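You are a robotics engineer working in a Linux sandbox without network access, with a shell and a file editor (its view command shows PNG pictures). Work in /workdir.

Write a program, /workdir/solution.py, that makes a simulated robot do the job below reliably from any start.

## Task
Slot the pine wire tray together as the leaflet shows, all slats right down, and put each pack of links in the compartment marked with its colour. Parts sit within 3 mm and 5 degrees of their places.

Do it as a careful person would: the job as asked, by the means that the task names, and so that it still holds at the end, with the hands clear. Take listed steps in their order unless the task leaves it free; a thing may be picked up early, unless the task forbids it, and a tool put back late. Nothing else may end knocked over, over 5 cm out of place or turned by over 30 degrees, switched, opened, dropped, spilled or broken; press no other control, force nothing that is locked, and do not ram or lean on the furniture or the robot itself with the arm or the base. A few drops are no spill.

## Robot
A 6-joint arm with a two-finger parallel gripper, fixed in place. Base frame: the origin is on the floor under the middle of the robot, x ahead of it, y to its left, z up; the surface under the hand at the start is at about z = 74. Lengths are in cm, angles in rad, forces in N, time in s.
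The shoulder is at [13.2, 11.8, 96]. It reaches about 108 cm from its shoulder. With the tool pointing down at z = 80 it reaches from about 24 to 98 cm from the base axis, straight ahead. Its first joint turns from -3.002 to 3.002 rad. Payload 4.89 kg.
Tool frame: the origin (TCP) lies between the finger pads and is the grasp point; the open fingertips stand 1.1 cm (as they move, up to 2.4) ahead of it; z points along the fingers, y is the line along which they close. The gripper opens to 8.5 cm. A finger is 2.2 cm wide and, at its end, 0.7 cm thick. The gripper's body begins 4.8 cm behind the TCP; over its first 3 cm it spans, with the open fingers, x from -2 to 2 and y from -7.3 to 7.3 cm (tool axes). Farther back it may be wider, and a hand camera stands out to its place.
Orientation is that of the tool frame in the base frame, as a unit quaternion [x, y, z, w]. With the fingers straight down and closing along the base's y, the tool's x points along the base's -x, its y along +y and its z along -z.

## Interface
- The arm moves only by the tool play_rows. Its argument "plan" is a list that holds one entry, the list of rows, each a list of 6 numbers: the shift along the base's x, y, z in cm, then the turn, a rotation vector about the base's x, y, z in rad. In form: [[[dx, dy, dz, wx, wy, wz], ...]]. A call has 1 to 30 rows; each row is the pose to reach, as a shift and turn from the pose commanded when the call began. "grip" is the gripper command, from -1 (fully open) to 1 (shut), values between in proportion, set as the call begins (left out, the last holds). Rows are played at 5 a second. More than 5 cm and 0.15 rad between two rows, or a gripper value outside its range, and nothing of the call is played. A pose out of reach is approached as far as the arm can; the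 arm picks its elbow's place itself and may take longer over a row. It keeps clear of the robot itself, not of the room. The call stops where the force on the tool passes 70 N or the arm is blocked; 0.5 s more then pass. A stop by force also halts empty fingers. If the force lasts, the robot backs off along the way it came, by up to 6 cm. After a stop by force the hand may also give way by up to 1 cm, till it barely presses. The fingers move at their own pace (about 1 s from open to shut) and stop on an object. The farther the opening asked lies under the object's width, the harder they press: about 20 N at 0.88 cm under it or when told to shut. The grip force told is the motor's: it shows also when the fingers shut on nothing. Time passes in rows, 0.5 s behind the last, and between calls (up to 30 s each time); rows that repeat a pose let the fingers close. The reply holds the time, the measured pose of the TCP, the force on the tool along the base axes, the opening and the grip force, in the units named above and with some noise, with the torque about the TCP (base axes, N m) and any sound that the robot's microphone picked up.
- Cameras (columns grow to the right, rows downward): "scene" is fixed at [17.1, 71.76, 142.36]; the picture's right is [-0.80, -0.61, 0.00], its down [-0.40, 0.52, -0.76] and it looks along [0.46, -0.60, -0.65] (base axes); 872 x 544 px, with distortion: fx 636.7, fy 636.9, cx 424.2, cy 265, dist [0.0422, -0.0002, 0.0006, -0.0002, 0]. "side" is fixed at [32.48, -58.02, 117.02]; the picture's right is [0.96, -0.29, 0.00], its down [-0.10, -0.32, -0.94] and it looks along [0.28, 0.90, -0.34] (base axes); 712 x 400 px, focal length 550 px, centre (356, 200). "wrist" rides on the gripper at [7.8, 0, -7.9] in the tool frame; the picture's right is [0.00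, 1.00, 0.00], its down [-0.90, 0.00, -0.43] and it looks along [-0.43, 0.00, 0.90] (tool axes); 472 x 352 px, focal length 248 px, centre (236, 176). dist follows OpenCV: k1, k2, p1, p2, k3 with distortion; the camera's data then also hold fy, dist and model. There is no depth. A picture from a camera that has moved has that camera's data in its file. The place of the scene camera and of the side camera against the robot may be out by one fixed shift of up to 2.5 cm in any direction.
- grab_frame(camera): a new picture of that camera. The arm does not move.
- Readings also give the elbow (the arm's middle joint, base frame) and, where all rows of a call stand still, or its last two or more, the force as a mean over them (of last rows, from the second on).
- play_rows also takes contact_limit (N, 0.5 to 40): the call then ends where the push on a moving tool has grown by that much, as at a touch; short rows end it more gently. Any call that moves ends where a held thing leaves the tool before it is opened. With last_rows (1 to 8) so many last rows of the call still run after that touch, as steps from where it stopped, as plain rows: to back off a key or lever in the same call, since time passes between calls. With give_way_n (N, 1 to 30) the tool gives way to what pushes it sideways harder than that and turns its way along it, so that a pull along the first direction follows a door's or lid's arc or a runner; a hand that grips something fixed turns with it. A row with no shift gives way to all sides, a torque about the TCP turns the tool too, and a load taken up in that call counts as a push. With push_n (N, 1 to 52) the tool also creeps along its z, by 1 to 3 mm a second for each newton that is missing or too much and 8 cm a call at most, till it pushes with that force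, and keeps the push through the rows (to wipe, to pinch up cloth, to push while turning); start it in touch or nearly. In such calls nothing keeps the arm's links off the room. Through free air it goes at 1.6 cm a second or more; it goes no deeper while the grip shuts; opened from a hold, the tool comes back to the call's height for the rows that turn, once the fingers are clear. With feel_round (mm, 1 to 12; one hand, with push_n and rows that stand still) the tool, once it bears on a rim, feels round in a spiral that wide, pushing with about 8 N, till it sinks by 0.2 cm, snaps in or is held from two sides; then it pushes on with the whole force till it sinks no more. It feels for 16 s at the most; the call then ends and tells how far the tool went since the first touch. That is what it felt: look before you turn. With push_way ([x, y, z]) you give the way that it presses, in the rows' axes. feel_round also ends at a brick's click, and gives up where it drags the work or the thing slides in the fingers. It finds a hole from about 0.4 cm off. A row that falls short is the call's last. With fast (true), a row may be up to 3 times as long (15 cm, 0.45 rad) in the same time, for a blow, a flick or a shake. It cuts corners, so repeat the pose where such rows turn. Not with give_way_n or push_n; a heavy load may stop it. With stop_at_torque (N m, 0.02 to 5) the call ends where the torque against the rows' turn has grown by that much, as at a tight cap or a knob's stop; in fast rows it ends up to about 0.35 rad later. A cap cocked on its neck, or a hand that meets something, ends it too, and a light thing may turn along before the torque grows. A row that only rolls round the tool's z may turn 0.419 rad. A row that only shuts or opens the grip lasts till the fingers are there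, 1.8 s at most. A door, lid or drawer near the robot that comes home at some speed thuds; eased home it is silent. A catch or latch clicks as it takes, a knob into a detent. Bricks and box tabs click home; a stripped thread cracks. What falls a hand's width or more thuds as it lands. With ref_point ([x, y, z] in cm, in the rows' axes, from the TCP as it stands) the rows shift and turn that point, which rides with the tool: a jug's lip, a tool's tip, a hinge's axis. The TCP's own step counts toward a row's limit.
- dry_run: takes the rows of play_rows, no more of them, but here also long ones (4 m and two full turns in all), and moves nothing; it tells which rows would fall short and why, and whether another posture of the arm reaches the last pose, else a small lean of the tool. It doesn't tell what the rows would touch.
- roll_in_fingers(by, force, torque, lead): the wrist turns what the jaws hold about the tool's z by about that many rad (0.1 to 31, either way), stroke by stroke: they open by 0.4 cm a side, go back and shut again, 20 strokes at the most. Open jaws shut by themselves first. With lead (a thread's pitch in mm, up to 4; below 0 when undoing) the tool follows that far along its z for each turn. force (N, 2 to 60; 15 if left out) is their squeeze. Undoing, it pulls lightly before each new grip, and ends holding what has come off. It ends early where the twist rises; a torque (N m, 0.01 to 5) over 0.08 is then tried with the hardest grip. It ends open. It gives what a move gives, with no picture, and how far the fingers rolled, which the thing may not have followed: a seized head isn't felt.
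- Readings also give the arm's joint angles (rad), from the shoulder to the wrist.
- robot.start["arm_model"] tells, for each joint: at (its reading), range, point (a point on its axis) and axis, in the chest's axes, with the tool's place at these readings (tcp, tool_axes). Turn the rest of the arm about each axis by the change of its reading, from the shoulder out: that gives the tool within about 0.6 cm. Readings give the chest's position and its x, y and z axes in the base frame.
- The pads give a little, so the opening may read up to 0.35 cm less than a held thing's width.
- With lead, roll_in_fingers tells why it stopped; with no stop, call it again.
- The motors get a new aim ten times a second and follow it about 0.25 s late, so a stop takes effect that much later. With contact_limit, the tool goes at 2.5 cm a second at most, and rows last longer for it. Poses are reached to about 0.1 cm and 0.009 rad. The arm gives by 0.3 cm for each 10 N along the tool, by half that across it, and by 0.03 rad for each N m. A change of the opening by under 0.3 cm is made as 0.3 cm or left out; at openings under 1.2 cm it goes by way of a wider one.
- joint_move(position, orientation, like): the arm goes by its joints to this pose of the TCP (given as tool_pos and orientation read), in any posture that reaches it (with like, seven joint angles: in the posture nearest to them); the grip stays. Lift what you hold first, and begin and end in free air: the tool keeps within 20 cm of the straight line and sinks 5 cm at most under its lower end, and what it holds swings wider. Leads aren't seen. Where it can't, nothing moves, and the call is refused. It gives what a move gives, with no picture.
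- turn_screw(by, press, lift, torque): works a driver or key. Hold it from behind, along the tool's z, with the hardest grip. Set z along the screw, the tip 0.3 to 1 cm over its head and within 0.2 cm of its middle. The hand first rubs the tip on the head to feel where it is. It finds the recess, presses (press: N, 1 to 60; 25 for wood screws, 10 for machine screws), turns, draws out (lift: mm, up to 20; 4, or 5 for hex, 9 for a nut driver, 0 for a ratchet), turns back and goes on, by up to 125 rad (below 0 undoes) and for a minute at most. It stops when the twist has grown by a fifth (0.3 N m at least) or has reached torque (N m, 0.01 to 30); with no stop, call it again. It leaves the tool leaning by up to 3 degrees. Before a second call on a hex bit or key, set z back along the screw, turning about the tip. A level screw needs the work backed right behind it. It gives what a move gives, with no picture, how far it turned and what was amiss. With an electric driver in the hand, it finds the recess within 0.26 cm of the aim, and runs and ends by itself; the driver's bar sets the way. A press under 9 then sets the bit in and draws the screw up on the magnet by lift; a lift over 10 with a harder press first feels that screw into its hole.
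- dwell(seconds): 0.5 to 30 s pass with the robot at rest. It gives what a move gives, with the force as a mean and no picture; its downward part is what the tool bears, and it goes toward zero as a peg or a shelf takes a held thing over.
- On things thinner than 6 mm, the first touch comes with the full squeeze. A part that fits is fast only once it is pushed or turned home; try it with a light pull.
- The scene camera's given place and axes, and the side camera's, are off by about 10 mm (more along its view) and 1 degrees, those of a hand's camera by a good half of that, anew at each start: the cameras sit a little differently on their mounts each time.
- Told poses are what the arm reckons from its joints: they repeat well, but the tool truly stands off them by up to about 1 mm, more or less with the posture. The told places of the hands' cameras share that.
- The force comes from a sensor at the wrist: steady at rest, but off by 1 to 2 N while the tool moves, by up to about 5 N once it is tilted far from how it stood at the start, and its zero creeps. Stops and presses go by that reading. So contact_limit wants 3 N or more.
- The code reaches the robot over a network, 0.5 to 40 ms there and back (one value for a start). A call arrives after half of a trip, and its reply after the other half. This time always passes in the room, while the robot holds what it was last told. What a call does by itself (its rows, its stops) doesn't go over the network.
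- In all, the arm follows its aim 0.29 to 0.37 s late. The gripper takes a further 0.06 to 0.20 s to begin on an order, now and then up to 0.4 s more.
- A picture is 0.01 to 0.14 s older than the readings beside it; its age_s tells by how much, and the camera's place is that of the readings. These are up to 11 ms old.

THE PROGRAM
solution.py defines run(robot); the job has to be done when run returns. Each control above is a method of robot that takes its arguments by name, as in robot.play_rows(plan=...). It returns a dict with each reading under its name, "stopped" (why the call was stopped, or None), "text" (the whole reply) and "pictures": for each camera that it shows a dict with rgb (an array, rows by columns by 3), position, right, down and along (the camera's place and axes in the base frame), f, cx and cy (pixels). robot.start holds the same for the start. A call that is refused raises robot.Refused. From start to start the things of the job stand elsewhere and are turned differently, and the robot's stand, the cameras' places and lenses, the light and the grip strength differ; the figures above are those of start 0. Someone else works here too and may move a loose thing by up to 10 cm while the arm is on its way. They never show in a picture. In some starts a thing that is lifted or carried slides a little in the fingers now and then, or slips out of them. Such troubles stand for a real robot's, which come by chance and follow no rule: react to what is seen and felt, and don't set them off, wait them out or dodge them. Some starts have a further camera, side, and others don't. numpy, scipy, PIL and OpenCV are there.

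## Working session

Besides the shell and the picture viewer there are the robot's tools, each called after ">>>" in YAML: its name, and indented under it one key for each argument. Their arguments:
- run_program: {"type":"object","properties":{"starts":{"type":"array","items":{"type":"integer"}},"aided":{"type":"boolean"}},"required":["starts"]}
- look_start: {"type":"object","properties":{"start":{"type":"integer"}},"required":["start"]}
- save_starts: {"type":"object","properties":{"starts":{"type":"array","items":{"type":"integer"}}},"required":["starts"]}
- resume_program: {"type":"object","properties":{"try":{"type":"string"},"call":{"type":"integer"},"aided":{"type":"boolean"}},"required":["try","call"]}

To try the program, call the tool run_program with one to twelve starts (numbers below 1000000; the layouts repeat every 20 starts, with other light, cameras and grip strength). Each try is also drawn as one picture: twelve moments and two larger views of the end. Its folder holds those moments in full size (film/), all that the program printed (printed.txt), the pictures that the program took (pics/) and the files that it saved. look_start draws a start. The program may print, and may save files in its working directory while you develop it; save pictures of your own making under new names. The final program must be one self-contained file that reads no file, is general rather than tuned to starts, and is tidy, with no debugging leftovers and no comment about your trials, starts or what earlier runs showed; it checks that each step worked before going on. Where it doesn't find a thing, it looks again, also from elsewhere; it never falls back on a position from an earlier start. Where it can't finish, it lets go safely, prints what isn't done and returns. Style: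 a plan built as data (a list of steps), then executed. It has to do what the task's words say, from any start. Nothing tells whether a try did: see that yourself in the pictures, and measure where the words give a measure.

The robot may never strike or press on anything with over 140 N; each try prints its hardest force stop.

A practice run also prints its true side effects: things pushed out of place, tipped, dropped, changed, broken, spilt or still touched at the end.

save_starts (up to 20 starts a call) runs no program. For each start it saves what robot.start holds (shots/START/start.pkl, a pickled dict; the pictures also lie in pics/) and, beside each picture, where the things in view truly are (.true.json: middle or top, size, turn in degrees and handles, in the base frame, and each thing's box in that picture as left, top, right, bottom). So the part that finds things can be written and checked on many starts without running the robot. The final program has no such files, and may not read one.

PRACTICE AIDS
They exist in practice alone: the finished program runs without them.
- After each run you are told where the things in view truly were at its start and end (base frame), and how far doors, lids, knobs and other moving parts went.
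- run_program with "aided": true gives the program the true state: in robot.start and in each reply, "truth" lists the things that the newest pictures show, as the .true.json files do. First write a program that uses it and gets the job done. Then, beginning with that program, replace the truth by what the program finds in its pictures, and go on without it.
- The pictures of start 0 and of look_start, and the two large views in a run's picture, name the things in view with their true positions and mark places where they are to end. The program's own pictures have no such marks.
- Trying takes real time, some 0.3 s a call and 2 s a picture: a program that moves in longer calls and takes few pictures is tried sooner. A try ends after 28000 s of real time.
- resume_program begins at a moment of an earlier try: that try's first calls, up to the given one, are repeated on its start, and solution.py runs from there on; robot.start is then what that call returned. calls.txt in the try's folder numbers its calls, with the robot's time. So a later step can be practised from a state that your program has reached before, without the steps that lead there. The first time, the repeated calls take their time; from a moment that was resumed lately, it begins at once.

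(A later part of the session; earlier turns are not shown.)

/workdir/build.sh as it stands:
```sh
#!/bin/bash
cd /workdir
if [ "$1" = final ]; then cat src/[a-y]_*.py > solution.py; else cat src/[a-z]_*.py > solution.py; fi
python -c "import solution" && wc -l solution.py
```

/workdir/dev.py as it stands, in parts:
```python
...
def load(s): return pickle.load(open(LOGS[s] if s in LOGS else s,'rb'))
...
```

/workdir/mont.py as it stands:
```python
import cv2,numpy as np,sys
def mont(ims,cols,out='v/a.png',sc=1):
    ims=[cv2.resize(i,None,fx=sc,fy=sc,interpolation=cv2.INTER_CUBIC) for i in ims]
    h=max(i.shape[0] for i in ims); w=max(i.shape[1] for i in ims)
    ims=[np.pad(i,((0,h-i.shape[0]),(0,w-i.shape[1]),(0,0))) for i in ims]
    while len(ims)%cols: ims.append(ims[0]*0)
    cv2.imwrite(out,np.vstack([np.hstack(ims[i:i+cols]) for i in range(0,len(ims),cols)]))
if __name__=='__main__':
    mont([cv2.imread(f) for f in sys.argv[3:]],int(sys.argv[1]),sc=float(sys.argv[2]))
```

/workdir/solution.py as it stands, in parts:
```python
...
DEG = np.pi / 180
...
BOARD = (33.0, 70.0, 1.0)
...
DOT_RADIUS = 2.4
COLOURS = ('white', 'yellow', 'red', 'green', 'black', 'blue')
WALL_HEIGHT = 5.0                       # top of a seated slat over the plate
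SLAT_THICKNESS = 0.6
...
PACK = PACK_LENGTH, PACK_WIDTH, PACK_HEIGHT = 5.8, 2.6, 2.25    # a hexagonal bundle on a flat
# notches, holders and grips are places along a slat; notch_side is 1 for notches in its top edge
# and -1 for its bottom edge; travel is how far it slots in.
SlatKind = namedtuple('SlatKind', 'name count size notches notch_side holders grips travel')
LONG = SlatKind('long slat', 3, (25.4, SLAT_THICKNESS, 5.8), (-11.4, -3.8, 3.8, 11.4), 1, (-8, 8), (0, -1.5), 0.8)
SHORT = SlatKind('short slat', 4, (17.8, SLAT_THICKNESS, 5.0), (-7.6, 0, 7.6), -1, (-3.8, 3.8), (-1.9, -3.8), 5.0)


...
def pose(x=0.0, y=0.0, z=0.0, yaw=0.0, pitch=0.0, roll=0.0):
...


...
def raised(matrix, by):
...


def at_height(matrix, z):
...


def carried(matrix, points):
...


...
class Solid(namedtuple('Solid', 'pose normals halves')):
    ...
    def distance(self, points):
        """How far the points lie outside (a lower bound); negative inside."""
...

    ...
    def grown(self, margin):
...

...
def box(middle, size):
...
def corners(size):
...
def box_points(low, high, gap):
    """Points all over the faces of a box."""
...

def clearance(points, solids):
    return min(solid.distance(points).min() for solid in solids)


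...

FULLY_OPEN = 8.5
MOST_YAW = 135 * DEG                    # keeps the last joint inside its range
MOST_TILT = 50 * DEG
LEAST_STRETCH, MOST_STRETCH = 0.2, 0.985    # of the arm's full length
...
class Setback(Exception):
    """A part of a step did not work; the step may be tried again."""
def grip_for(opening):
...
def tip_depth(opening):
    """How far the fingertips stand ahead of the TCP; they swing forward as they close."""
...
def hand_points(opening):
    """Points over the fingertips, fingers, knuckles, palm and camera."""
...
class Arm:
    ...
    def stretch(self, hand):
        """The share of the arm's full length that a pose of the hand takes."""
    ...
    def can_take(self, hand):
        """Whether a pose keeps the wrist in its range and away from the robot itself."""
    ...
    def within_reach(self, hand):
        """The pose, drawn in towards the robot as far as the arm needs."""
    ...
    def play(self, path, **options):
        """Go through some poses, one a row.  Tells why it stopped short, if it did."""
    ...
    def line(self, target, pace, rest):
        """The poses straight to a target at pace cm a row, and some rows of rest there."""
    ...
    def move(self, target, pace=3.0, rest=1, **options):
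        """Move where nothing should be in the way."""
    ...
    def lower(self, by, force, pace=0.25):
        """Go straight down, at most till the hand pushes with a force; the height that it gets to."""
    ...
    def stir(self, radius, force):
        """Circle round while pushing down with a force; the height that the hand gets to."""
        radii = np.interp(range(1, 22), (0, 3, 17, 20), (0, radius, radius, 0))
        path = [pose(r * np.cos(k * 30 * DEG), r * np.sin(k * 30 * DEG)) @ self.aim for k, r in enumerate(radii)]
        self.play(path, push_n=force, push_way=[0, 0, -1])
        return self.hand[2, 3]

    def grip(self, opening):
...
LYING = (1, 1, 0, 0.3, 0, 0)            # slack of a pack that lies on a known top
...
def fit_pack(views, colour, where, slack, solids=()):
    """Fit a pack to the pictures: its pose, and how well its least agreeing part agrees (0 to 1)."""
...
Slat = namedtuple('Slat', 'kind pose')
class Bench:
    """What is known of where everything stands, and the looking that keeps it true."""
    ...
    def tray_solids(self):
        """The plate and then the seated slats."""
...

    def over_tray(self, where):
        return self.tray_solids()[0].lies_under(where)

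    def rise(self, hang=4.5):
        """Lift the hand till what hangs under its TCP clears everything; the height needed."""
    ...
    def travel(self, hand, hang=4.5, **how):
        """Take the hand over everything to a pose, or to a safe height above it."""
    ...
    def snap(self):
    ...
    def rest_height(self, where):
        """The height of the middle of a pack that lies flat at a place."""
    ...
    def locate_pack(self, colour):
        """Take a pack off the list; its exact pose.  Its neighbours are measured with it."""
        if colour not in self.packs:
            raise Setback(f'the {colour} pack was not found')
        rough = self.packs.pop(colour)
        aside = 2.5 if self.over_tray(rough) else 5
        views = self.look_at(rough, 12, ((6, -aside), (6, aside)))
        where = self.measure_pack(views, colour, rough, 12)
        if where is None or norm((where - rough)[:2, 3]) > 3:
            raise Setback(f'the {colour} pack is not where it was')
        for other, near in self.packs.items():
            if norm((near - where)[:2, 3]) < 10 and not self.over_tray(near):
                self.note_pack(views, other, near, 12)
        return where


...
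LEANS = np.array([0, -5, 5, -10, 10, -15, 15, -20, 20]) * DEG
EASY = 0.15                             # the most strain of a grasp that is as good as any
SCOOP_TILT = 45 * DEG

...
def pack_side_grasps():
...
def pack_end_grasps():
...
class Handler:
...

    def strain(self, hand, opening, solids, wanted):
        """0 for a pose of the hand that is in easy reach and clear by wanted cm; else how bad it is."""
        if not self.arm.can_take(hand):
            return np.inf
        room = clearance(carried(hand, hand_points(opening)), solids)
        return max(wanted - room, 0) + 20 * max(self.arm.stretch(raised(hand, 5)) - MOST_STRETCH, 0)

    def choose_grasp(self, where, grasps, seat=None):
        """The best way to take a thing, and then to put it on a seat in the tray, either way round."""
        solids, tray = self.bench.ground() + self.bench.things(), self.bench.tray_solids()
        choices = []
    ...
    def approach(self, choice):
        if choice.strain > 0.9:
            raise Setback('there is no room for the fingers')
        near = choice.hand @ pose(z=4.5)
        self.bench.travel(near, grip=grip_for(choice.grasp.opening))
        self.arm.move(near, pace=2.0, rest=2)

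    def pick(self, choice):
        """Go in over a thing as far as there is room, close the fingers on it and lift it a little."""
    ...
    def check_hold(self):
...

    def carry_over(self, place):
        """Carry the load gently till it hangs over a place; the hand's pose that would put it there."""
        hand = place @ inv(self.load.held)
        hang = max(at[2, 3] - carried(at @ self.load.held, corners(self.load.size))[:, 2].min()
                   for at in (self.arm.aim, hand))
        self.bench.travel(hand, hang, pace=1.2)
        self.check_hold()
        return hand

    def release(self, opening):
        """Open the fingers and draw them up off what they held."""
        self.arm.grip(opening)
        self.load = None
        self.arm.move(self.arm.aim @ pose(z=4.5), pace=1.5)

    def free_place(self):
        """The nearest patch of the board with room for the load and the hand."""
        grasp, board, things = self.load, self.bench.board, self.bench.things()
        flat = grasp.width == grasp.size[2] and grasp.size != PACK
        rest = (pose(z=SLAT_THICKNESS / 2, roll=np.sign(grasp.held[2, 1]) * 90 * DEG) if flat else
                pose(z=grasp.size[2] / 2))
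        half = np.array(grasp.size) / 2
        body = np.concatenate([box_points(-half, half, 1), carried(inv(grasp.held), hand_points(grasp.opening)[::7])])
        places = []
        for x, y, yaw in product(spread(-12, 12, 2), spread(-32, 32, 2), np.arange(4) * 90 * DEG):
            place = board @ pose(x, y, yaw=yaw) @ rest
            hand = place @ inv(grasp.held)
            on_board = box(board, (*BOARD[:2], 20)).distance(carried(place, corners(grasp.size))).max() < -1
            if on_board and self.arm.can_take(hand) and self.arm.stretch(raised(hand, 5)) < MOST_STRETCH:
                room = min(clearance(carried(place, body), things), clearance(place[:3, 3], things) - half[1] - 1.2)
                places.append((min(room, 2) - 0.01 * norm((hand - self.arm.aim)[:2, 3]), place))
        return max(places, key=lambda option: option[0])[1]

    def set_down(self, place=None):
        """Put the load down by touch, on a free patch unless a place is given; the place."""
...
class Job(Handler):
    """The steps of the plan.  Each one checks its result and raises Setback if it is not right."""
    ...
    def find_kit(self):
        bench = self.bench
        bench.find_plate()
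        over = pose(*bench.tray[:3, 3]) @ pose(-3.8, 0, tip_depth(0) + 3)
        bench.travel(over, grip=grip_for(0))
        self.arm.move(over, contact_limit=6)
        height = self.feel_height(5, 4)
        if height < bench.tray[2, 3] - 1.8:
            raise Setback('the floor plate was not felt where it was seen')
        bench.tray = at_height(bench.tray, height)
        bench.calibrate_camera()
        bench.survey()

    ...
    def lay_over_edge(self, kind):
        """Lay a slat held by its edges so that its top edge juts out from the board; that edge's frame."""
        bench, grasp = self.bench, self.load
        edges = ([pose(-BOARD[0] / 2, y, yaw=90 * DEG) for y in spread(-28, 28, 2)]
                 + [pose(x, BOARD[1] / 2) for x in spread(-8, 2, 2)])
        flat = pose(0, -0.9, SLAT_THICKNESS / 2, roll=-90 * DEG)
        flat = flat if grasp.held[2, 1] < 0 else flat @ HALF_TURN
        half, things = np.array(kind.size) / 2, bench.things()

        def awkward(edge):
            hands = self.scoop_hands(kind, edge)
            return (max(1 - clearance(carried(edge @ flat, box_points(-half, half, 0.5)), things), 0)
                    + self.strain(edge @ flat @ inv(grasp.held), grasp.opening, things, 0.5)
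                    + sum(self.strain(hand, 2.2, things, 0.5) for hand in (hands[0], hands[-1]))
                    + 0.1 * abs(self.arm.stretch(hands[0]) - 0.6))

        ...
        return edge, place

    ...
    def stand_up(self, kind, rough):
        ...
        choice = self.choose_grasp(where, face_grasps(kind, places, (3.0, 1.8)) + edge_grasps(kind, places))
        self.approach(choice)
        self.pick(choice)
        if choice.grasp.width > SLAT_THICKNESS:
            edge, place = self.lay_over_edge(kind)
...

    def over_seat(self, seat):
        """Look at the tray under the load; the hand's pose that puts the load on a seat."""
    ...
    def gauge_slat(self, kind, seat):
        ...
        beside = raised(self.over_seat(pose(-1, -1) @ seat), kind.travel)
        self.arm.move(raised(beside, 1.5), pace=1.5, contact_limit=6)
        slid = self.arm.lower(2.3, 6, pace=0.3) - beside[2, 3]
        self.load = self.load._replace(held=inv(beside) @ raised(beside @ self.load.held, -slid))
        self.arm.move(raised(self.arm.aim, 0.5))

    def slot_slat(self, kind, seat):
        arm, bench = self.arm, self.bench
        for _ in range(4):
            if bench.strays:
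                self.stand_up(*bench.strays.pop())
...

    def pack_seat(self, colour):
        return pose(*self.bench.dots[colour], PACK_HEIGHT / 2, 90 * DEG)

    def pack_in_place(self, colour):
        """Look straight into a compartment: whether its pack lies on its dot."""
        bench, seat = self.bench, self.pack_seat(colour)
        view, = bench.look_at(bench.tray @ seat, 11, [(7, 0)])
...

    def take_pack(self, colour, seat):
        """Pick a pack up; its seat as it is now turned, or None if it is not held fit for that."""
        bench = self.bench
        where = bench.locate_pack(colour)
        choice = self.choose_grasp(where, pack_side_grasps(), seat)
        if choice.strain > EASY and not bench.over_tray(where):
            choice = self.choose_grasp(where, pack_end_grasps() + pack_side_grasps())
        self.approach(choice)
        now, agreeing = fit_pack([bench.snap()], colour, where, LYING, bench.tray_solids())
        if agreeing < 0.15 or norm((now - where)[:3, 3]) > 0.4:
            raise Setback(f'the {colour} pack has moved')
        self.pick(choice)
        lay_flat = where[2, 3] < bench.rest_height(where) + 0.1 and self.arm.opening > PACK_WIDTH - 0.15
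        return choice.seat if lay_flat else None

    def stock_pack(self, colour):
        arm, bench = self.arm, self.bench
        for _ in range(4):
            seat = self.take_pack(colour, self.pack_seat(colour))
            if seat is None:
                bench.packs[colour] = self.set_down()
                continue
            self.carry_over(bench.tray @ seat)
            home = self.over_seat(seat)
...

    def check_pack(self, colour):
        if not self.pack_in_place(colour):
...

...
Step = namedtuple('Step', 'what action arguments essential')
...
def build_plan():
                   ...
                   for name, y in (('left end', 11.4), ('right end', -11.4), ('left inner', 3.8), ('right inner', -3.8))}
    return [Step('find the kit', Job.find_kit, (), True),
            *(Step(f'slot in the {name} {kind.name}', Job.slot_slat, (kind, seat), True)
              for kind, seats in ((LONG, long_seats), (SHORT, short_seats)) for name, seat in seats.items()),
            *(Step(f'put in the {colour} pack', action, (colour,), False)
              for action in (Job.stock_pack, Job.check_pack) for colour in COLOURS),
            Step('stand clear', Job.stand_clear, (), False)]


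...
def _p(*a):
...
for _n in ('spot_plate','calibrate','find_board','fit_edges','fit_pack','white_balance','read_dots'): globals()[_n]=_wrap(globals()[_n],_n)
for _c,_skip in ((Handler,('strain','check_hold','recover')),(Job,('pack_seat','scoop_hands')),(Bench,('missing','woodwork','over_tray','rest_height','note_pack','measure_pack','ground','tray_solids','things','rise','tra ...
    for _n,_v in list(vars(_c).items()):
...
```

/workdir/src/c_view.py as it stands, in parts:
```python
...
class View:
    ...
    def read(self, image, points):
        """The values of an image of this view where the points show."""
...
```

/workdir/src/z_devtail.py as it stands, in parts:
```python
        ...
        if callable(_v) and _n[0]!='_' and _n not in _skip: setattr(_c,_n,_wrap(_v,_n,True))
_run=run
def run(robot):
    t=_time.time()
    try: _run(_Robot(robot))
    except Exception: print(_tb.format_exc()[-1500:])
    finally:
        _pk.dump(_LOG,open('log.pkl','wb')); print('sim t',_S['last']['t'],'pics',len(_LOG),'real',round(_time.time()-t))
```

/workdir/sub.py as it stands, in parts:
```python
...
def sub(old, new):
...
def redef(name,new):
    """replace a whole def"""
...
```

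```bash
cd /workdir && grep -h -A4 -m1 ">> feel_height" runs/013_start*/out.txt | grep "STOP\|= feel" | cut -c1-120; grep -h "= feel_height" runs/013_start10/out.txt runs/013_start3/out.txt | tr '\n' ' '; python - <<'EOF'
from sub import *
redef('strain','''
    def strain(self, hand, opening, solids, wanted):
        """0 for a pose of the hand that is in easy reach and clear by wanted cm; else how bad it is."""
        if not self.arm.can_take(hand):
            return np.inf
        points = carried(hand, hand_points(opening))
        room = np.min([solid.distance(points) for solid in solids], 0)
        overreach = max(self.arm.stretch(raised(hand, 5)) - MOST_STRETCH, 0)
        return max(wanted - room.min(), 0) + 0.1 * (room < -0.1).sum() + 20 * overreach
''')
sub('''EASY = 0.15                             # the most strain of a grasp that is as good as any
''','''EASY, TIGHT = 0.15, 0.6                 # the most strain of a good grasp, and of one still worth trying
''')
sub('''        if choice.strain > 0.9:
''','''        if choice.strain > TIGHT:
''')
redef('carry_over','''
    def carry_over(self, place):
        """Carry the load gently till it hangs over a place; the hand's pose that would put it there.

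        It goes high enough to clear everything even if it slides down to the fingertips.
        """
        held, size = self.load.held, self.load.size
        hand = place @ inv(held)
        depths = np.array([at[2, 3] - carried(at @ held, corners(size))[:, 2] for at in (self.arm.aim, hand)])
        self.bench.travel(hand, max(depths.max(), tip_depth(0) + np.ptp(depths[1]) - 1.2), pace=1.2)
        self.check_hold()
        return hand
''')
sub('''    def free_place(self):''','''    def nudge(self, where, size):
        """Drag a thing that the fingers cannot get round towards more room, with their tips on its top."""
        arm, bench, things = self.arm, self.bench, self.bench.things()
        body, inland = carried(where, solid_points(size, 0.5)), box(bench.board, (*BOARD[:2], 40)).grown(-3)
        least = min(clearance(body, things), 0) - 0.1
        options = []
        for angle in np.arange(0, 360, 15) * DEG:
            for length in np.arange(0.25, 3.1, 0.25):
                shift = length * np.array([np.cos(angle), np.sin(angle), 0])
                middle = where[:3, 3] + shift
                options.append((clearance(middle, things) - max(inland.distance(middle), 0), pose(*shift)))
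                if clearance(body + shift, things) < least:
                    break
        top = where[:3, 3] + (0, 0, min(size / (2 * abs(where[2, :3]) + 1e-9)) + tip_depth(0))
        hand = min((pose(*top, yaw * DEG) for yaw in (0, 90, -90, 45, -45)),
                   key=lambda hand: self.strain(hand, 0, things, 0.5))
        bench.travel(hand, grip=grip_for(0))
        arm.lower(arm.aim[2, 3] - hand[2, 3] + 1, 4, pace=0.4)
        arm.play(arm.line(max(options, key=lambda option: option[0])[1] @ arm.aim, 0.25, 2), push_n=4, push_way=DOWN)
        arm.aim = arm.hand
        bench.rise()

    def free_place(self):''')
sub('push_n=force, push_way=[0, 0, -1])','push_n=force, push_way=DOWN)')
sub('''FULLY_OPEN = 8.5
''','''FULLY_OPEN = 8.5
DOWN = [0, 0, -1]
''')
sub('''def clearance(points, solids):''','''def solid_points(size, gap):
    return box_points(-np.array(size) / 2, np.array(size) / 2, gap)


def clearance(points, solids):''')
sub('''        half = np.array(grasp.size) / 2
        body = np.concatenate([box_points(-half, half, 1), carried''','''        body = np.concatenate([solid_points(grasp.size, 1), carried''')
sub("things) - half[1] - 1.2)","things) - grasp.size[1] / 2 - 1.2)")
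sub("half, things = np.array(kind.size) / 2, bench.things()","body, things = solid_points(kind.size, 0.5), bench.things()")
sub("carried(edge @ flat, box_points(-half, half, 0.5))","carried(edge @ flat, body)")
sub('''        self.approach(choice)
        self.pick(choice)
        if choice.grasp.width > SLAT_THICKNESS:''','''        if choice.strain > TIGHT:
            self.nudge(where, kind.size)
            bench.strays.append(Slat(kind, where))
            return
        self.approach(choice)
        self.pick(choice)
        if choice.grasp.width > SLAT_THICKNESS:''')
sub('''        self.arm.move(raised(beside, 1.5), pace=1.5, contact_limit=6)
        slid = self.arm.lower(2.3, 6, pace=0.3) - beside[2, 3]
        self.load = self.load._replace(held=inv(beside) @ raised(beside @ self.load.held, -slid))
        self.arm.move(raised(self.arm.aim, 0.5))
''','''        self.arm.move(raised(beside, 3), pace=1.5, contact_limit=6)
        slid = self.arm.lower(3.8, 6, pace=0.3) - beside[2, 3]
        self.load = self.load._replace(held=inv(beside) @ raised(beside @ self.load.held, -slid))
        self.arm.move(raised(self.arm.aim, 0.5))
        if slid > kind.most_slide:
            raise Setback(f'the {kind.name} has slid in the fingers')
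''')
sub('''# and -1 for its bottom edge; travel is how far it slots in.
SlatKind = namedtuple('SlatKind', 'name count size notches notch_side holders grips travel')
LONG = SlatKind('long slat', 3, (25.4, SLAT_THICKNESS, 5.8), (-11.4, -3.8, 3.8, 11.4), 1, (-8, 8), (0, -1.5), 0.8)
SHORT = SlatKind('short slat', 4, (17.8, SLAT_THICKNESS, 5.0), (-7.6, 0, 7.6), -1, (-3.8, 3.8), (-1.9, -3.8), 5.0)
''','''# and -1 for its bottom edge; travel is how far it slots in.  One that has slid in the fingers by
# more than most_slide is taken anew: held off its middle, a slat tips as it slides.
SlatKind = namedtuple('SlatKind', 'name count size notches notch_side holders grips travel most_slide')
LONG = SlatKind('long slat', count=3, size=(25.4, SLAT_THICKNESS, 5.8), notches=(-11.4, -3.8, 3.8, 11.4),
                notch_side=1, holders=(-8, 8), grips=(0, -1.5), travel=0.8, most_slide=1.2)
SHORT = SlatKind('short slat', count=4, size=(17.8, SLAT_THICKNESS, 5.0), notches=(-7.6, 0, 7.6),
                 notch_side=-1, holders=(-3.8, 3.8), grips=(-1.9, -3.8), travel=5.0, most_slide=0.35)
''')
redef('take_pack','''
    def take_pack(self, colour, seat):
        """Pick a pack up; its seat as it is now turned.  None if it was only brought to a handier place."""
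        bench = self.bench
        where = bench.locate_pack(colour)
        choice = self.choose_grasp(where, pack_side_grasps(), seat)
        if choice.strain > EASY and not bench.over_tray(where):
            choice = self.choose_grasp(where, pack_end_grasps() + pack_side_grasps())
        if choice.strain > TIGHT:
            self.nudge(where, PACK)
            bench.packs[colour] = where
            return None
        self.approach(choice)
        now, agreeing = fit_pack([bench.snap()], colour, where, LYING, bench.tray_solids())
        if agreeing < 0.15 or norm((now - where)[:3, 3]) > 0.4:
            raise Setback(f'the {colour} pack has moved')
        self.pick(choice)
        lay_flat = where[2, 3] < bench.rest_height(where) + 0.1 and self.arm.opening > PACK_WIDTH - 0.15
        if choice.seat is None or not lay_flat:
            bench.packs[colour] = self.set_down()
            return None
        return choice.seat
''')
redef('stock_pack','''
    def stock_pack(self, seat):
        arm, bench, colour = self.arm, self.bench, self.bench.colour_at(seat)
        for _ in range(5):
            turned_seat = self.take_pack(colour, seat)
            if turned_seat is None:
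                continue
            self.carry_over(bench.tray @ turned_seat)
            home = self.over_seat(turned_seat)
            arm.move(raised(home, WALL_HEIGHT + 0.8), pace=1.0)
            if arm.lower(WALL_HEIGHT + 1, 4, pace=0.4) > home[2, 3] + 1:
                raise Setback(f'the {colour} pack did not go into its compartment')
            self.release(3.05)
            bench.packs[colour] = bench.tray @ seat
            if self.pack_in_place(colour, seat):
                return
        raise Setback(f'the {colour} pack does not lie on its dot')
''')
redef('check_pack','''
    def check_pack(self, seat):
        if not self.pack_in_place(self.bench.colour_at(seat), seat):
            self.stock_pack(seat)
''')
redef('pack_seat','')
sub('def pack_in_place(self, colour):','def pack_in_place(self, colour, seat):')
sub('bench, seat = self.bench, self.pack_seat(colour)','bench = self.bench')
sub('''    def over_tray(self, where):''','''    def colour_at(self, seat):
        return min(self.dots, key=lambda colour: norm(self.dots[colour] - seat[:2, 3]))

    def over_tray(self, where):''')
sub('''            *(Step(f'put in the {colour} pack', action, (colour,), False)
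              for action in (Job.stock_pack, Job.check_pack) for colour in COLOURS),''','''            *(Step(f'put its pack in the {name} compartment', action, (seat,), False)
              for action in (Job.stock_pack, Job.check_pack) for name, seat in pack_seats.items()),''')
sub('''    return [Step('find the kit',''','''    pack_seats = {f'{row} {column}': pose(x, y, PACK_HEIGHT / 2, 90 * DEG)
                  for row, x in (('far', 3.8), ('near', -3.8))
                  for column, y in (('left', 7.6), ('middle', 0.0), ('right', -7.6))}
    return [Step('find the kit',''')
sub('''COLOURS = ('white', 'yellow', 'red', 'green', 'black', 'blue')
''','')
sub("if where is None or norm((where - rough)[:2, 3]) > 3:","if where is None or norm((where - rough)[:2, 3]) > 3.5:")
sub("('missing','woodwork',","('missing','colour_at','tray_edges','woodwork',")
sub("""        for _ in range(4):
            if bench.strays:""","""        for _ in range(6):
            if bench.strays:""")
EOF
grep -h "STOP" runs/013_start*/out.txt >/dev/null; for f in runs/013_start*/out.txt; do awk '/>> gauge_slat/{g=1} g&&/= over_seat/{split($5,a,"|"); z=a[1]} g&&/STOP/{split($5,b,"|"); printf "%.2f ", b[1]-z; g=0} END{print ""}' $f; done
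cat > exp3.py <<'EOF'

# injected drops
import os as _os
_rng=np.random.default_rng(int.from_bytes(_os.urandom(4),'little'))
_D={'armed':False,'seen':set()}
_co=carry_out
def carry_out(job,step):
    _D['job']=job
    kind='pack' if 'pack' in step.what else 'long' if 'long' in step.what else 'short' if 'short' in step.what else None
    _D['armed']=step.what not in _D['seen'] and _rng.random()<DROP.get(kind,0); _D['seen'].add(step.what)
    return _co(job,step)
_tr=Bench.travel
def _travel(self,hand,hang=4.5,**how):
    if how.get('pace')==1.2 and _D['armed']:
        _D['armed']=False; arm=self.arm
        h=max(hand[2,3],self.rise(hang)); path=arm.line(arm.within_reach(at_height(hand,h)),1.2,5)
        k=int(_rng.uniform(*WHEN)*(len(path)-5))
        if k: arm.play(path[:k])
        arm.play(path[k:k+5],grip=grip_for(_D['job'].load.width+0.7)); arm.grip(0); _p('INJECTED DROP')
        raise Setback('DROP')
    return _tr(self,hand,hang,**how)
Bench.travel=_travel
EOF
./build.sh; (echo "DROP={'pack':1};WHEN=(0.3,0.95)"; cat exp3.py) >> solution.py
```

```text
      #6 t=12.6 <68.73 20.50 78.65|-0.1 0.2 0.1> F[-0.3, -0.1, 0.8] M[0.04, -0.1, -0.01] w0.0 {'cont': 4} STOP 6: the fo
   = feel_height 76.22
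      #6 t=12.1 <79.43 21.52 78.76|0.1 0.3 0.0> F[0.3, 0.3, 0.7] M[-0.02, 0.03, 0.02] w0.0 {'cont': 4} STOP 6: the force
   = feel_height 76.33
      #6 t=12.0 <73.83 16.09 78.78|0.0 0.0 0.0> F[0.4, 0.2, 1.0] M[-0.02, 0.04, 0.0] w0.0 {'cont': 4} STOP 6: the force 
   = feel_height 76.36
      #6 t=13.4 <63.36 10.59 78.76|0.0 -0.1 -0.3> F[0.3, 0.3, 0.5] M[-0.04, 0.04, 0.02] w0.0 {'cont': 4} STOP 0: the for
   = feel_height 76.33
      #6 t=10.3 <64.04 15.81 78.80|0.0 0.3 0.0> F[0.0, 0.2, 1.2] M[-0.04, 0.07, 0.02] w0.0 {'cont': 4} STOP 3: the force
   = feel_height 76.37
      #6 t=12.1 <75.02 30.63 78.72|0.1 0.1 0.0> F[-0.2, 0.1, 0.8] M[0.0, -0.05, 0.0] w0.0 {'cont': 4} STOP 2: the force 
   = feel_height 76.30
      #6 t=11.7 <69.02 20.76 78.80|0.0 0.0 0.2> F[-0.2, 0.1, 0.9] M[-0.01, -0.03, 0.0] w0.0 {'cont': 4} STOP 5: the forc
   = feel_height 76.38
      #6 t=12.7 <68.90 10.58 78.78|-0.0 -0.1 0.1> F[0.4, -0.3, 1.1] M[0.05, -0.01, 0.01] w0.0 {'cont': 4} STOP 7: the fo
   = feel_height 76.35
   = feel_height 76.22    = feel_height 81.18    = feel_height 81.20    = feel_height 81.21    = feel_height 81.18    = feel_height 81.20    = feel_height 76.38    = feel_height 81.38    = feel_height 81.38    = feel_height 81.36    = feel_height 81.36    = feel_height 81.36    = feel_height 81.36    = feel_height 81.37 0.80 0.84 0.85 4.99 4.96 
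0.80 0.80 0.81 4.99 4.98 5.00 5.00 
0.78 1.50 0.80 5.18 5.00 5.00 4.97 
0.81 0.79 0.78 4.90 4.99 5.01 5.01 
0.80 4.08 0.79 0.82 5.01 5.47 4.97 5.00 4.99 
0.80 0.82 0.83 4.96 4.98 4.97 5.01 
0.80 0.79 0.76 5.00 4.97 5.00 5.01 
0.81 2.15 0.80 4.96 5.24 4.97 4.99 
1407 solution.py
```

>>> run_program:
  starts: [1,2,13,8]
  aided: true

```text
start 1: the program ran to its end; ended at 1951 s after 916 calls; force stops 0; side effects: none; picture: runs/014_start1/film.png
truly, at the start (base frame, cm): long notched slat middle [69.5, 41.0, 77.9], turned 0.0 degrees; long notched slat middle [69.5, 45.5, 77.9], turned 0.0 degrees; long notched slat middle [69.5, 50.0, 77.9], turned 0.0 degrees; short notched slat middle [69.5, 3.0, 77.5], turned -90.0 degrees; short notched slat middle [69.5, -1.0, 77.5], turned -90.0 degrees; short notched slat middle [69.5, -5.0, 77.5], turned -90.0 degrees; short notched slat middle [69.5, -9.0, 77.5], turned -90.0 degrees; red link pack middle [57.5, 18.5, 76.1], turned 0.0 degrees; blue link pack middle [53.1, 34.8, 76.1], turned 55.0 degrees; black link pack middle [51.3, 22.0, 75.1], turned 83.0 degrees; green link pack middle [57.5, 8.5, 76.1], turned 0.0 degrees; white link pack middle [57.5, 28.5, 76.1], turned 0.0 degrees; yellow link pack middle [57.5, 13.5, 76.1], turned 0.0 degrees; grooved pine floor middle [73.0, 21.0, 75.7], turned -90.0 degrees; tray kit board middle [69.5, 21.0, 75.3], turned -90.0 degrees
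truly, at the end (base frame, cm): long notched slat middle [80.7, 21.1, 78.5], turned -91.0 degrees; long notched slat middle [73.1, 21.2, 78.5], turned 89.0 degrees; long notched slat middle [65.5, 21.3, 78.5], turned 89.0 degrees; short notched slat middle [73.2, 32.6, 78.9], turned -91.0 degrees; short notched slat middle [73.0, 9.8, 78.9], turned -91.0 degrees; short notched slat middle [73.1, 25.0, 78.9], turned -91.0 degrees; short notched slat middle [73.0, 17.4, 78.9], turned -91.0 degrees; red link pack middle [77.0, 28.7, 77.5], turned 90.0 degrees; blue link pack middle [67.2, 31.1, 79.3], turned 47.0 degrees; black link pack middle [20.3, -8.9, 5.7], turned -139.0 degrees; green link pack middle [67.3, 28.3, 79.3], turned 66.0 degrees; white link pack middle [69.4, 21.2, 77.5], turned -91.0 degrees; yellow link pack middle [69.2, 13.6, 77.5], turned 90.0 degrees; tray kit board middle [69.5, 21.0, 75.3], turned -90.0 degrees; grooved pine floor middle [73.1, 21.1, 75.7], turned -91.0 degrees
ng slat: the tray is not where it was
put its pack in the far left compartment: DROP
put its pack in the far middle compartment: DROP
put its pack in the far middle compartment: the blue pack was not found
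put its pack in the far middle compartment: the blue pack was not found
put its pack in the far middle compartment: the blue pack was not found
put its pack in the far middle compartment: the blue pack was not found
put its pack in the far right compartment: DROP
put its pack in the far right compartment: the black pack is not where it was
put its pack in the far right compartment: the black pack is not where it was
put its pack in the far right compartment: the black pack is not where it was
put its pack in the far right compartment: the black pack is not where it was
put its pack in the near left compartment: the green pack has moved
put its pack in the near left compartment: DROP
put its pack in the near left compartment: the green pack is not where it was
put its pack in the near left compartment: the green pack is not where it was
put its pack in the near left compartment: the green pack was not found
put its pack in the near middle compartment: DROP
put its pack in the near right compartment: DROP
put its pack in the far middle compartment: the blue pack was not found
put its pack in the far middle compartment: the blue pack was not found
put its pack in the far middle compartment: the blue pack was not found
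put its pack in the far middle compartment: the blue pack was not found
put its pack in the far middle compartment: the blue pack was not found
put its pack in the far right compartment: the black pack was not found
put its pack in the far right compartment: the black pack was not found
put its pack in the far right compartment: the black pack was not found
put its pack in the far right compartment: the black pack was not found
put its pack in the far right compartment: the black pack was not found
put its pack in the near left compartment: the green pack is not where it was
put its pack in the near left compartment: the green pack is not where it was
put its pack in the near left compartment: the green pack was not found
put its pack in the near left compartment: the green pack is not where it was
put its pack in the near left compartment: the green pack is not where it was
Not done: put its pack in the far middle compartment; put its pack in the far right compartment; put its pack in the near left compartment
sim t 1951.0 pics 311 real 2224

start 2: the program ran to its end; ended at 1891 s after 906 calls; force stops 0; side effects: none; picture: runs/014_start2/film.png
truly, at the start (base frame, cm): long notched slat middle [74.5, 51.0, 77.9], turned 0.0 degrees; long notched slat middle [74.5, 55.5, 77.9], turned 0.0 degrees; long notched slat middle [74.5, 60.0, 77.9], turned 0.0 degrees; short notched slat middle [74.5, 13.0, 77.5], turned -90.0 degrees; short notched slat middle [74.5, 9.0, 77.5], turned -90.0 degrees; short notched slat middle [74.5, 5.0, 77.5], turned -90.0 degrees; short notched slat middle [74.5, 1.0, 77.5], turned -90.0 degrees; red link pack middle [62.5, 28.5, 76.1], turned 0.0 degrees; blue link pack middle [63.2, 45.6, 76.1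], turned 129.0 degrees; black link pack middle [55.6, 35.4, 75.1], turned -91.0 degrees; green link pack middle [62.5, 18.5, 76.1], turned 0.0 degrees; white link pack middle [62.5, 38.5, 76.1], turned 0.0 degrees; yellow link pack middle [62.5, 23.5, 76.1], turned 0.0 degrees
truly, at the end (base frame, cm): long notched slat middle [85.8, 31.2, 78.5], turned -90.0 degrees; long notched slat middle [78.3, 31.1, 78.5], turned 90.0 degrees; long notched slat middle [70.6, 31.1, 78.5], turned -90.0 degrees; short notched slat middle [78.2, 42.5, 78.9], turned -90.0 degrees; short notched slat middle [78.3, 19.7, 78.9], turned -90.0 degrees; short notched slat middle [78.2, 34.9, 78.9], turned -90.0 degrees; short notched slat middle [78.3, 27.3, 78.9], turned -90.0 degrees; red link pack middle [72.5, 31.2, 79.3], turned -110.0 degrees; blue link pack middle [82.0, 31.2, 77.5], turned -90.0 degrees; black link pack middle [82.1, 23.5, 77.5], turned 90.0 degrees; green link pack middle [73.3, 40.2, 79.5], turned 79.0 degrees; white link pack middle [76.6, 31.5, 79.3], turned -31.0 degrees; yellow link pack middle [74.5, 23.6, 77.5], turned 91.0 degrees; tray kit board middle [74.5, 31.0, 75.3], turned -90.0 degrees; grooved pine floor middle [78.2, 31.1, 75.7], turned -90.0 degrees
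he far left compartment: DROP
put its pack in the far left compartment: the red pack was not found
put its pack in the far left compartment: the red pack was not found
put its pack in the far left compartment: the red pack was not found
put its pack in the far left compartment: the red pack was not found
put its pack in the far middle compartment: DROP
put its pack in the far right compartment: DROP
put its pack in the near left compartment: DROP
put its pack in the near left compartment: the green pack is not where it was
put its pack in the near left compartment: the green pack is not where it was
put its pack in the near left compartment: the green pack is not where it was
put its pack in the near left compartment: the green pack is not where it was
put its pack in the near middle compartment: DROP
put its pack in the near middle compartment: the white pack is not where it was
put its pack in the near middle compartment: the white pack is not where it was
put its pack in the near middle compartment: the white pack is not where it was
put its pack in the near middle compartment: the white pack is not where it was
put its pack in the near right compartment: DROP
put its pack in the far left compartment: the red pack was not found
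put its pack in the far left compartment: the red pack was not found
put its pack in the far left compartment: the red pack is not where it was
put its pack in the far left compartment: the red pack was not found
put its pack in the far left compartment: the red pack is not where it was
put its pack in the near left compartment: the green pack is not where it was
put its pack in the near left compartment: the green pack is not where it was
put its pack in the near left compartment: the green pack is not where it was
put its pack in the near left compartment: the green pack is not where it was
put its pack in the near left compartment: the green pack is not where it was
put its pack in the near middle compartment: the white pack is not where it was
put its pack in the near middle compartment: the white pack is not where it was
put its pack in the near middle compartment: the white pack is not where it was
put its pack in the near middle compartment: the white pack is not where it was
put its pack in the near middle compartment: the white pack is not where it was
Not done: put its pack in the far left compartment; put its pack in the near left compartment; put its pack in the near middle compartment
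sim t 1891.4 pics 318 real 1938

start 13: the program ran to its end; ended at 1588 s after 778 calls; force stops 0; side effects: none; picture: runs/014_start13/film.png
truly, at the start (base frame, cm): long notched slat middle [74.5, 36.0, 77.9], turned 0.0 degrees; long notched slat middle [74.5, 40.5, 77.9], turned 0.0 degrees; long notched slat middle [74.5, 45.0, 77.9], turned 0.0 degrees; short notched slat middle [74.5, -2.0, 77.5], turned -90.0 degrees; short notched slat middle [74.5, -6.0, 77.5], turned -90.0 degrees; short notched slat middle [74.5, -10.0, 77.5], turned -90.0 degrees; short notched slat middle [74.5, -14.0, 77.5], turned -90.0 degrees; red link pack middle [62.5, 13.5, 76.1], turned 0.0 degrees; blue link pack middle [64.7, 30.7, 76.1], turned -89.0 degrees; black link pack middle [62.5, 18.5, 76.1], turned 0.0 degrees; green link pack middle [55.5, 4.0, 75.1], turned -68.0 degrees; white link pack middle [62.5, 23.5, 76.1], turned 0.0 degrees; yellow link pack middle [62.5, 8.5, 76.1], turned 0.0 degrees
truly, at the end (base frame, cm): long notched slat middle [85.7, 16.0, 78.5], turned -90.0 degrees; long notched slat middle [78.2, 16.0, 78.5], turned 90.0 degrees; long notched slat middle [70.5, 15.9, 78.5], turned -90.0 degrees; short notched slat middle [78.1, 27.4, 78.9], turned -90.0 degrees; short notched slat middle [78.2, 4.6, 78.9], turned -90.0 degrees; short notched slat middle [78.1, 19.8, 78.9], turned -90.0 degrees; short notched slat middle [78.2, 12.2, 78.9], turned -90.0 degrees; red link pack middle [82.0, 23.7, 77.5], turned 90.0 degrees; blue link pack middle [81.8, 15.9, 79.3], turned -100.0 degrees; black link pack middle [82.1, 8.4, 77.5], turned -89.0 degrees; green link pack middle [74.4, 23.6, 77.5], turned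 90.0 degrees; white link pack middle [74.4, 16.0, 77.5], turned -89.0 degrees; yellow link pack middle [74.5, 8.4, 77.5], turned -89.0 degrees; tray kit board middle [74.5, 16.0, 75.3], turned -90.0 degrees; grooved pine floor middle [78.1, 16.0, 75.7], turned -90.0 degrees
put its pack in the far left compartment: the red pack has moved
put its pack in the far left compartment: DROP
put its pack in the far middle compartment: DROP
put its pack in the far middle compartment: the blue pack is not where it was
put its pack in the far middle compartment: the blue pack is not where it was
put its pack in the far middle compartment: the blue pack is not where it was
put its pack in the far middle compartment: the blue pack is not where it was
put its pack in the far right compartment: DROP
put its pack in the near left compartment: DROP
put its pack in the near middle compartment: DROP
put its pack in the near right compartment: DROP
put its pack in the far middle compartment: the blue pack was not found
put its pack in the far middle compartment: the blue pack was not found
put its pack in the far middle compartment: the blue pack was not found
put its pack in the far middle compartment: the blue pack was not found
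put its pack in the far middle compartment: the blue pack was not found
Not done: put its pack in the far middle compartment
sim t 1587.6 pics 216 real 1594

start 8: the program ran to its end; ended at 3338 s after 1519 calls; force stops 0; side effects: none; picture: runs/014_start8/film.png
truly, at the start (base frame, cm): long notched slat middle [84.5, 46.0, 77.9], turned 0.0 degrees; long notched slat middle [84.5, 50.5, 77.9], turned 0.0 degrees; long notched slat middle [84.5, 55.0, 77.9], turned 0.0 degrees; short notched slat middle [84.5, 8.0, 77.5], turned -90.0 degrees; short notched slat middle [84.5, 4.0, 77.5], turned -90.0 degrees; short notched slat middle [84.5, 0.0, 77.5], turned -90.0 degrees; short notched slat middle [84.5, -4.0, 77.5], turned -90.0 degrees; red link pack middle [72.5, 23.5, 76.1], turned 0.0 degrees; blue link pack middle [70.5, 41.1, 76.1], turned 75.0 degrees; black link pack middle [72.5, 28.5, 76.1], turned 0.0 degrees; green link pack middle [72.5, 13.5, 76.1], turned 0.0 degrees; white link pack middle [72.5, 33.5, 76.1], turned 0.0 degrees; yellow link pack middle [65.1, 20.3, 75.1], turned -106.0 degrees
truly, at the end (base frame, cm): long notched slat middle [96.4, 27.0, 78.5], turned 89.0 degrees; long notched slat middle [88.8, 27.0, 78.5], turned -91.0 degrees; long notched slat middle [81.2, 27.1, 78.5], turned 89.0 degrees; short notched slat middle [88.9, 38.4, 78.9], turned -91.0 degrees; short notched slat middle [88.7, 15.7, 78.9], turned -91.0 degrees; short notched slat middle [88.9, 30.8, 78.9], turned -91.0 degrees; short notched slat middle [88.8, 23.2, 78.9], turned -91.0 degrees; red link pack middle [92.6, 34.7, 77.5], turned -91.0 degrees; blue link pack middle [92.6, 27.0, 77.5], turned 89.0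 degrees; black link pack middle [86.6, 20.8, 79.3], turned -113.0 degrees; green link pack middle [85.1, 34.7, 77.5], turned 89.0 degrees; white link pack middle [85.1, 27.2, 77.5], turned -91.0 degrees; yellow link pack middle [84.0, 20.0, 77.5], turned -91.0 degrees; tray kit board middle [84.5, 26.1, 75.3], turned -90.0 degrees; grooved pine floor middle [88.8, 27.0, 75.7], turned -91.0 degrees
 was
put its pack in the far right compartment: the black pack is not where it was
put its pack in the far right compartment: the black pack is not where it was
put its pack in the far right compartment: the black pack is not where it was
put its pack in the near left compartment: DROP
put its pack in the near left compartment: the green pack does not lie on its dot
put its pack in the near left compartment: the green pack does not lie on its dot
put its pack in the near left compartment: the green pack does not lie on its dot
put its pack in the near left compartment: the green pack does not lie on its dot
put its pack in the near middle compartment: DROP
put its pack in the near right compartment: DROP
put its pack in the near right compartment: the yellow pack does not lie on its dot
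put its pack in the near right compartment: the yellow pack does not lie on its dot
put its pack in the near right compartment: the yellow pack does not lie on its dot
put its pack in the near right compartment: the yellow pack does not lie on its dot
put its pack in the far right compartment: the black pack is not where it was
put its pack in the far right compartment: the black pack is not where it was
put its pack in the far right compartment: the black pack is not where it was
put its pack in the far right compartment: the black pack is not where it was
put its pack in the far right compartment: the black pack is not where it was
put its pack in the near left compartment: a move was cut short (stopped in row 5: the force on the tool changed by as much as was asked; the commanded pose now lies on the row's line, as far along as the tool got)
put its pack in the near left compartment: a move was cut short (stopped in row 5: the force on the tool changed by as much as was asked; the commanded pose now lies on the row's line, as far along as the tool got)
put its pack in the near left compartment: the green pack does not lie on its dot
put its pack in the near right compartment: the yellow pack does not lie on its dot
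put its pack in the near right compartment: the yellow pack does not lie on its dot
put its pack in the near right compartment: the yellow pack does not lie on its dot
put its pack in the near right compartment: the yellow pack does not lie on its dot
put its pack in the near right compartment: the yellow pack does not lie on its dot
Not done: put its pack in the far right compartment; put its pack in the near right compartment
sim t 3337.9 pics 444 real 3257
```

```bash
cd /workdir && python - <<'EOF'
from sub import *
sub('''_run=run
''','''_run=run
import builtins as _bi
_MSG=[]
def print(*a,**k):
    if 'file' in k: return _bi.print(*a,**k)
    s=' '.join(map(str,a)); _p('PRINT',s)
    s=s.replace('put its pack in the ','').replace(' compartment','').replace('slot in the ','').replace('a move was cut short (stopped in ','(')
    s=s if s.startswith(('Not done','Trace')) or 'Error' in s else s[:75]
    if s not in _MSG: _MSG.append(s); _bi.print(s)
''')
EOF
cat > an3.py <<'EOF'
from dev import *
import re
# state of things after each drop
for d in sorted(glob.glob('runs/'+sys.argv[1]+'_start*')):
    L=load(d+'/log.pkl'); txt=open(d+'/out.txt').read()
    for m in re.finditer('INJECTED DROP|!! (?:slot_slat|stock_pack) .*held thing left',txt):
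        k=int(re.search(r'pic (\d+)',txt[m.end():]).group(1))
        nm=re.findall(r'>> (?:take_pack|slot_slat) (\w+)',txt[:m.start()])[-1]
        H=re.findall(r't=[\d.]+ (<.*?>)',txt[:m.start()])[-1]
        T={}
        for o in L[k:k+7]:
            for t in o['truth']:
                if nm in t['name'] and ('pack' in t['name'] or 'slat' in t['name']) or 'floor' in t['name']: T[t['name'][:6],tuple(t['centre'])]=t
        fl=[t for t in T.values() if 'floor' in t['name']][0]; F=np.array(fl['centre'])+(0,0,.7)
        print(d[5:],k,nm,H,[(list((t['centre']-F).round(1).tolist()),t['yaw'],t['tilt']) for t in T.values() if t is not fl and 'floor' not in t['name'] and ('pack' in t['name'] or t['tilt']>1 or t['centre'][2] not in (77.5,77.9,78.5,78.9) or abs(t['yaw']%90-45)<42)])
EOF
python an3.py 014; grep -B8 -m1 "tray is not" runs/014_start1/out.txt | cut -c1-170
```

```text
014_start1 48 red <68.52 24.32 86.21|50.6 -0.3 0.3> [([-11.7, -1.0, -0.3], -89.0, 60)]
014_start1 66 blue <74.90 22.33 86.22|86.6 -0.1 0.4> [([-5.5, 9.0, 2.9], 46.0, 90)]
014_start1 97 black <55.67 7.51 86.26|60.1 -0.1 0.2> [([-52.7, -30.0, -70.7], -139.0, 0)]
014_start1 146 green <69.34 28.78 86.24|-90.3 -0.2 0.3> [([-5.9, 7.2, 2.9], 70.0, 90)]
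014_start1 174 white <65.35 23.64 86.22|59.9 -0.1 0.1> [([-13.4, 6.0, -0.3], -180.0, 120)]
014_start1 189 yellow <57.60 7.10 86.30|-2.6 -0.2 0.5> [([-15.5, -12.7, -0.3], 72.0, 0)]
014_start13 52 red <80.80 23.01 86.28|84.2 0.3 0.2> [([-0.9, 4.3, 6.1], 70.0, 0)]
014_start13 70 blue <82.02 16.03 86.36|-89.7 0.2 -0.1> [([4.3, -1.3, 3.1], 115.0, 114)]
014_start13 109 black <81.97 8.42 86.30|-89.5 0.2 -0.1> [([4.0, -7.9, 1.1], 118.0, 60)]
014_start13 127 green <72.65 22.69 86.31|-87.4 0.0 0.0> [([-11.3, -1.6, -0.3], 106.0, 120)]
014_start13 145 white <74.39 15.97 86.29|-89.4 -0.0 0.2> [([-4.0, 0.3, 1.1], -89.0, 0)]
014_start13 163 yellow <69.29 8.36 86.30|-50.8 -0.0 -0.1> [([-10.8, -9.1, -0.3], -83.0, 60)]
014_start2 38 red <76.00 35.72 86.21|-62.7 0.0 -0.2> [([-5.7, 0.1, 2.9], -143.0, 90)]
014_start2 69 blue <73.46 37.62 86.22|-72.5 -0.1 0.1> [([-10.5, 6.8, -0.2], 90.0, 131)]
014_start2 87 black <71.07 46.73 86.22|74.9 0.0 0.2> [([-15.8, 14.9, -0.3], 152.0, 120)]
014_start2 102 green <73.95 38.00 86.22|-86.5 -0.2 -0.2> [([-4.9, 9.1, 3.1], 79.0, 110)]
014_start2 141 white <74.38 31.08 86.25|-89.7 -0.1 -0.1> [([-1.6, 0.4, 2.9], -55.0, 90)]
014_start2 180 yellow <70.31 23.51 86.18|-58.6 0.2 -0.1> [([-14.2, -9.2, -0.3], 173.0, 120)]
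014_start8 38 red <85.79 29.89 86.29|62.2 -14.9 0.0> [([-5.7, 2.9, 6.1], 46.0, 0)]
014_start8 56 blue <92.59 26.47 86.33|89.9 -5.1 -0.1> [([3.8, 0.3, 1.1], 87.0, 0)]
014_start8 71 black <90.56 19.97 86.29|81.0 0.0 0.2> [([-2.1, -6.3, 2.9], -89.0, 90)]
014_start8 110 green <78.37 23.16 86.31|41.7 0.2 -0.2> [([-12.2, -8.3, -0.3], 60.0, 60)]
014_start8 181 white <72.40 26.54 86.34|6.0 0.1 0.3> [([-16.4, 1.4, -0.3], -73.0, 0)]
014_start8 196 yellow <85.03 19.01 86.31|90.0 0.2 0.0> [([-5.3, -7.5, 1.1], -93.0, 0)]
   = over_seat <64.44 20.04 80.35|-89.7 0.0 0.0>
      #94 t=193.6 <64.43 20.01 84.11|-89.6 -0.0 0.2> F[0.4, -0.1, -0.2] M[0.05, 0.06, 0.03] w0.59 {'cont': 6} 
      #95 t=196.7 <64.47 20.01 81.18|-89.6 -0.0 0.2> F[-0.1, -0.2, 0.1] M[-0.02, 0.01, 0.03] w0.59 {'cont': 6} STOP 3: the force on the tool chan
      #96 t=197.7 <64.43 20.00 81.66|-89.6 0.1 0.1> F[0.5, -0.4, -1.1] M[0.08, 0.07, 0.03] w0.59 {} 
>> over_seat <-7.60 0.00 2.10|-90.0 0.0 0.0>
      #97 pic 22 wrist TRUTH long notched slat [64.4, 20.0, 79.8] yaw -90.0 tilt 0 inhand [ 0.   -0.03 -1.86]
   = fit_edges (<73.04 21.08 76.30|0.3 0.0 0.0> 0.44)
   = fit_edges (<73.04 21.08 76.30|0.3 0.0 0.0> 0.44)
!! over_seat the tray is not where it was
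```

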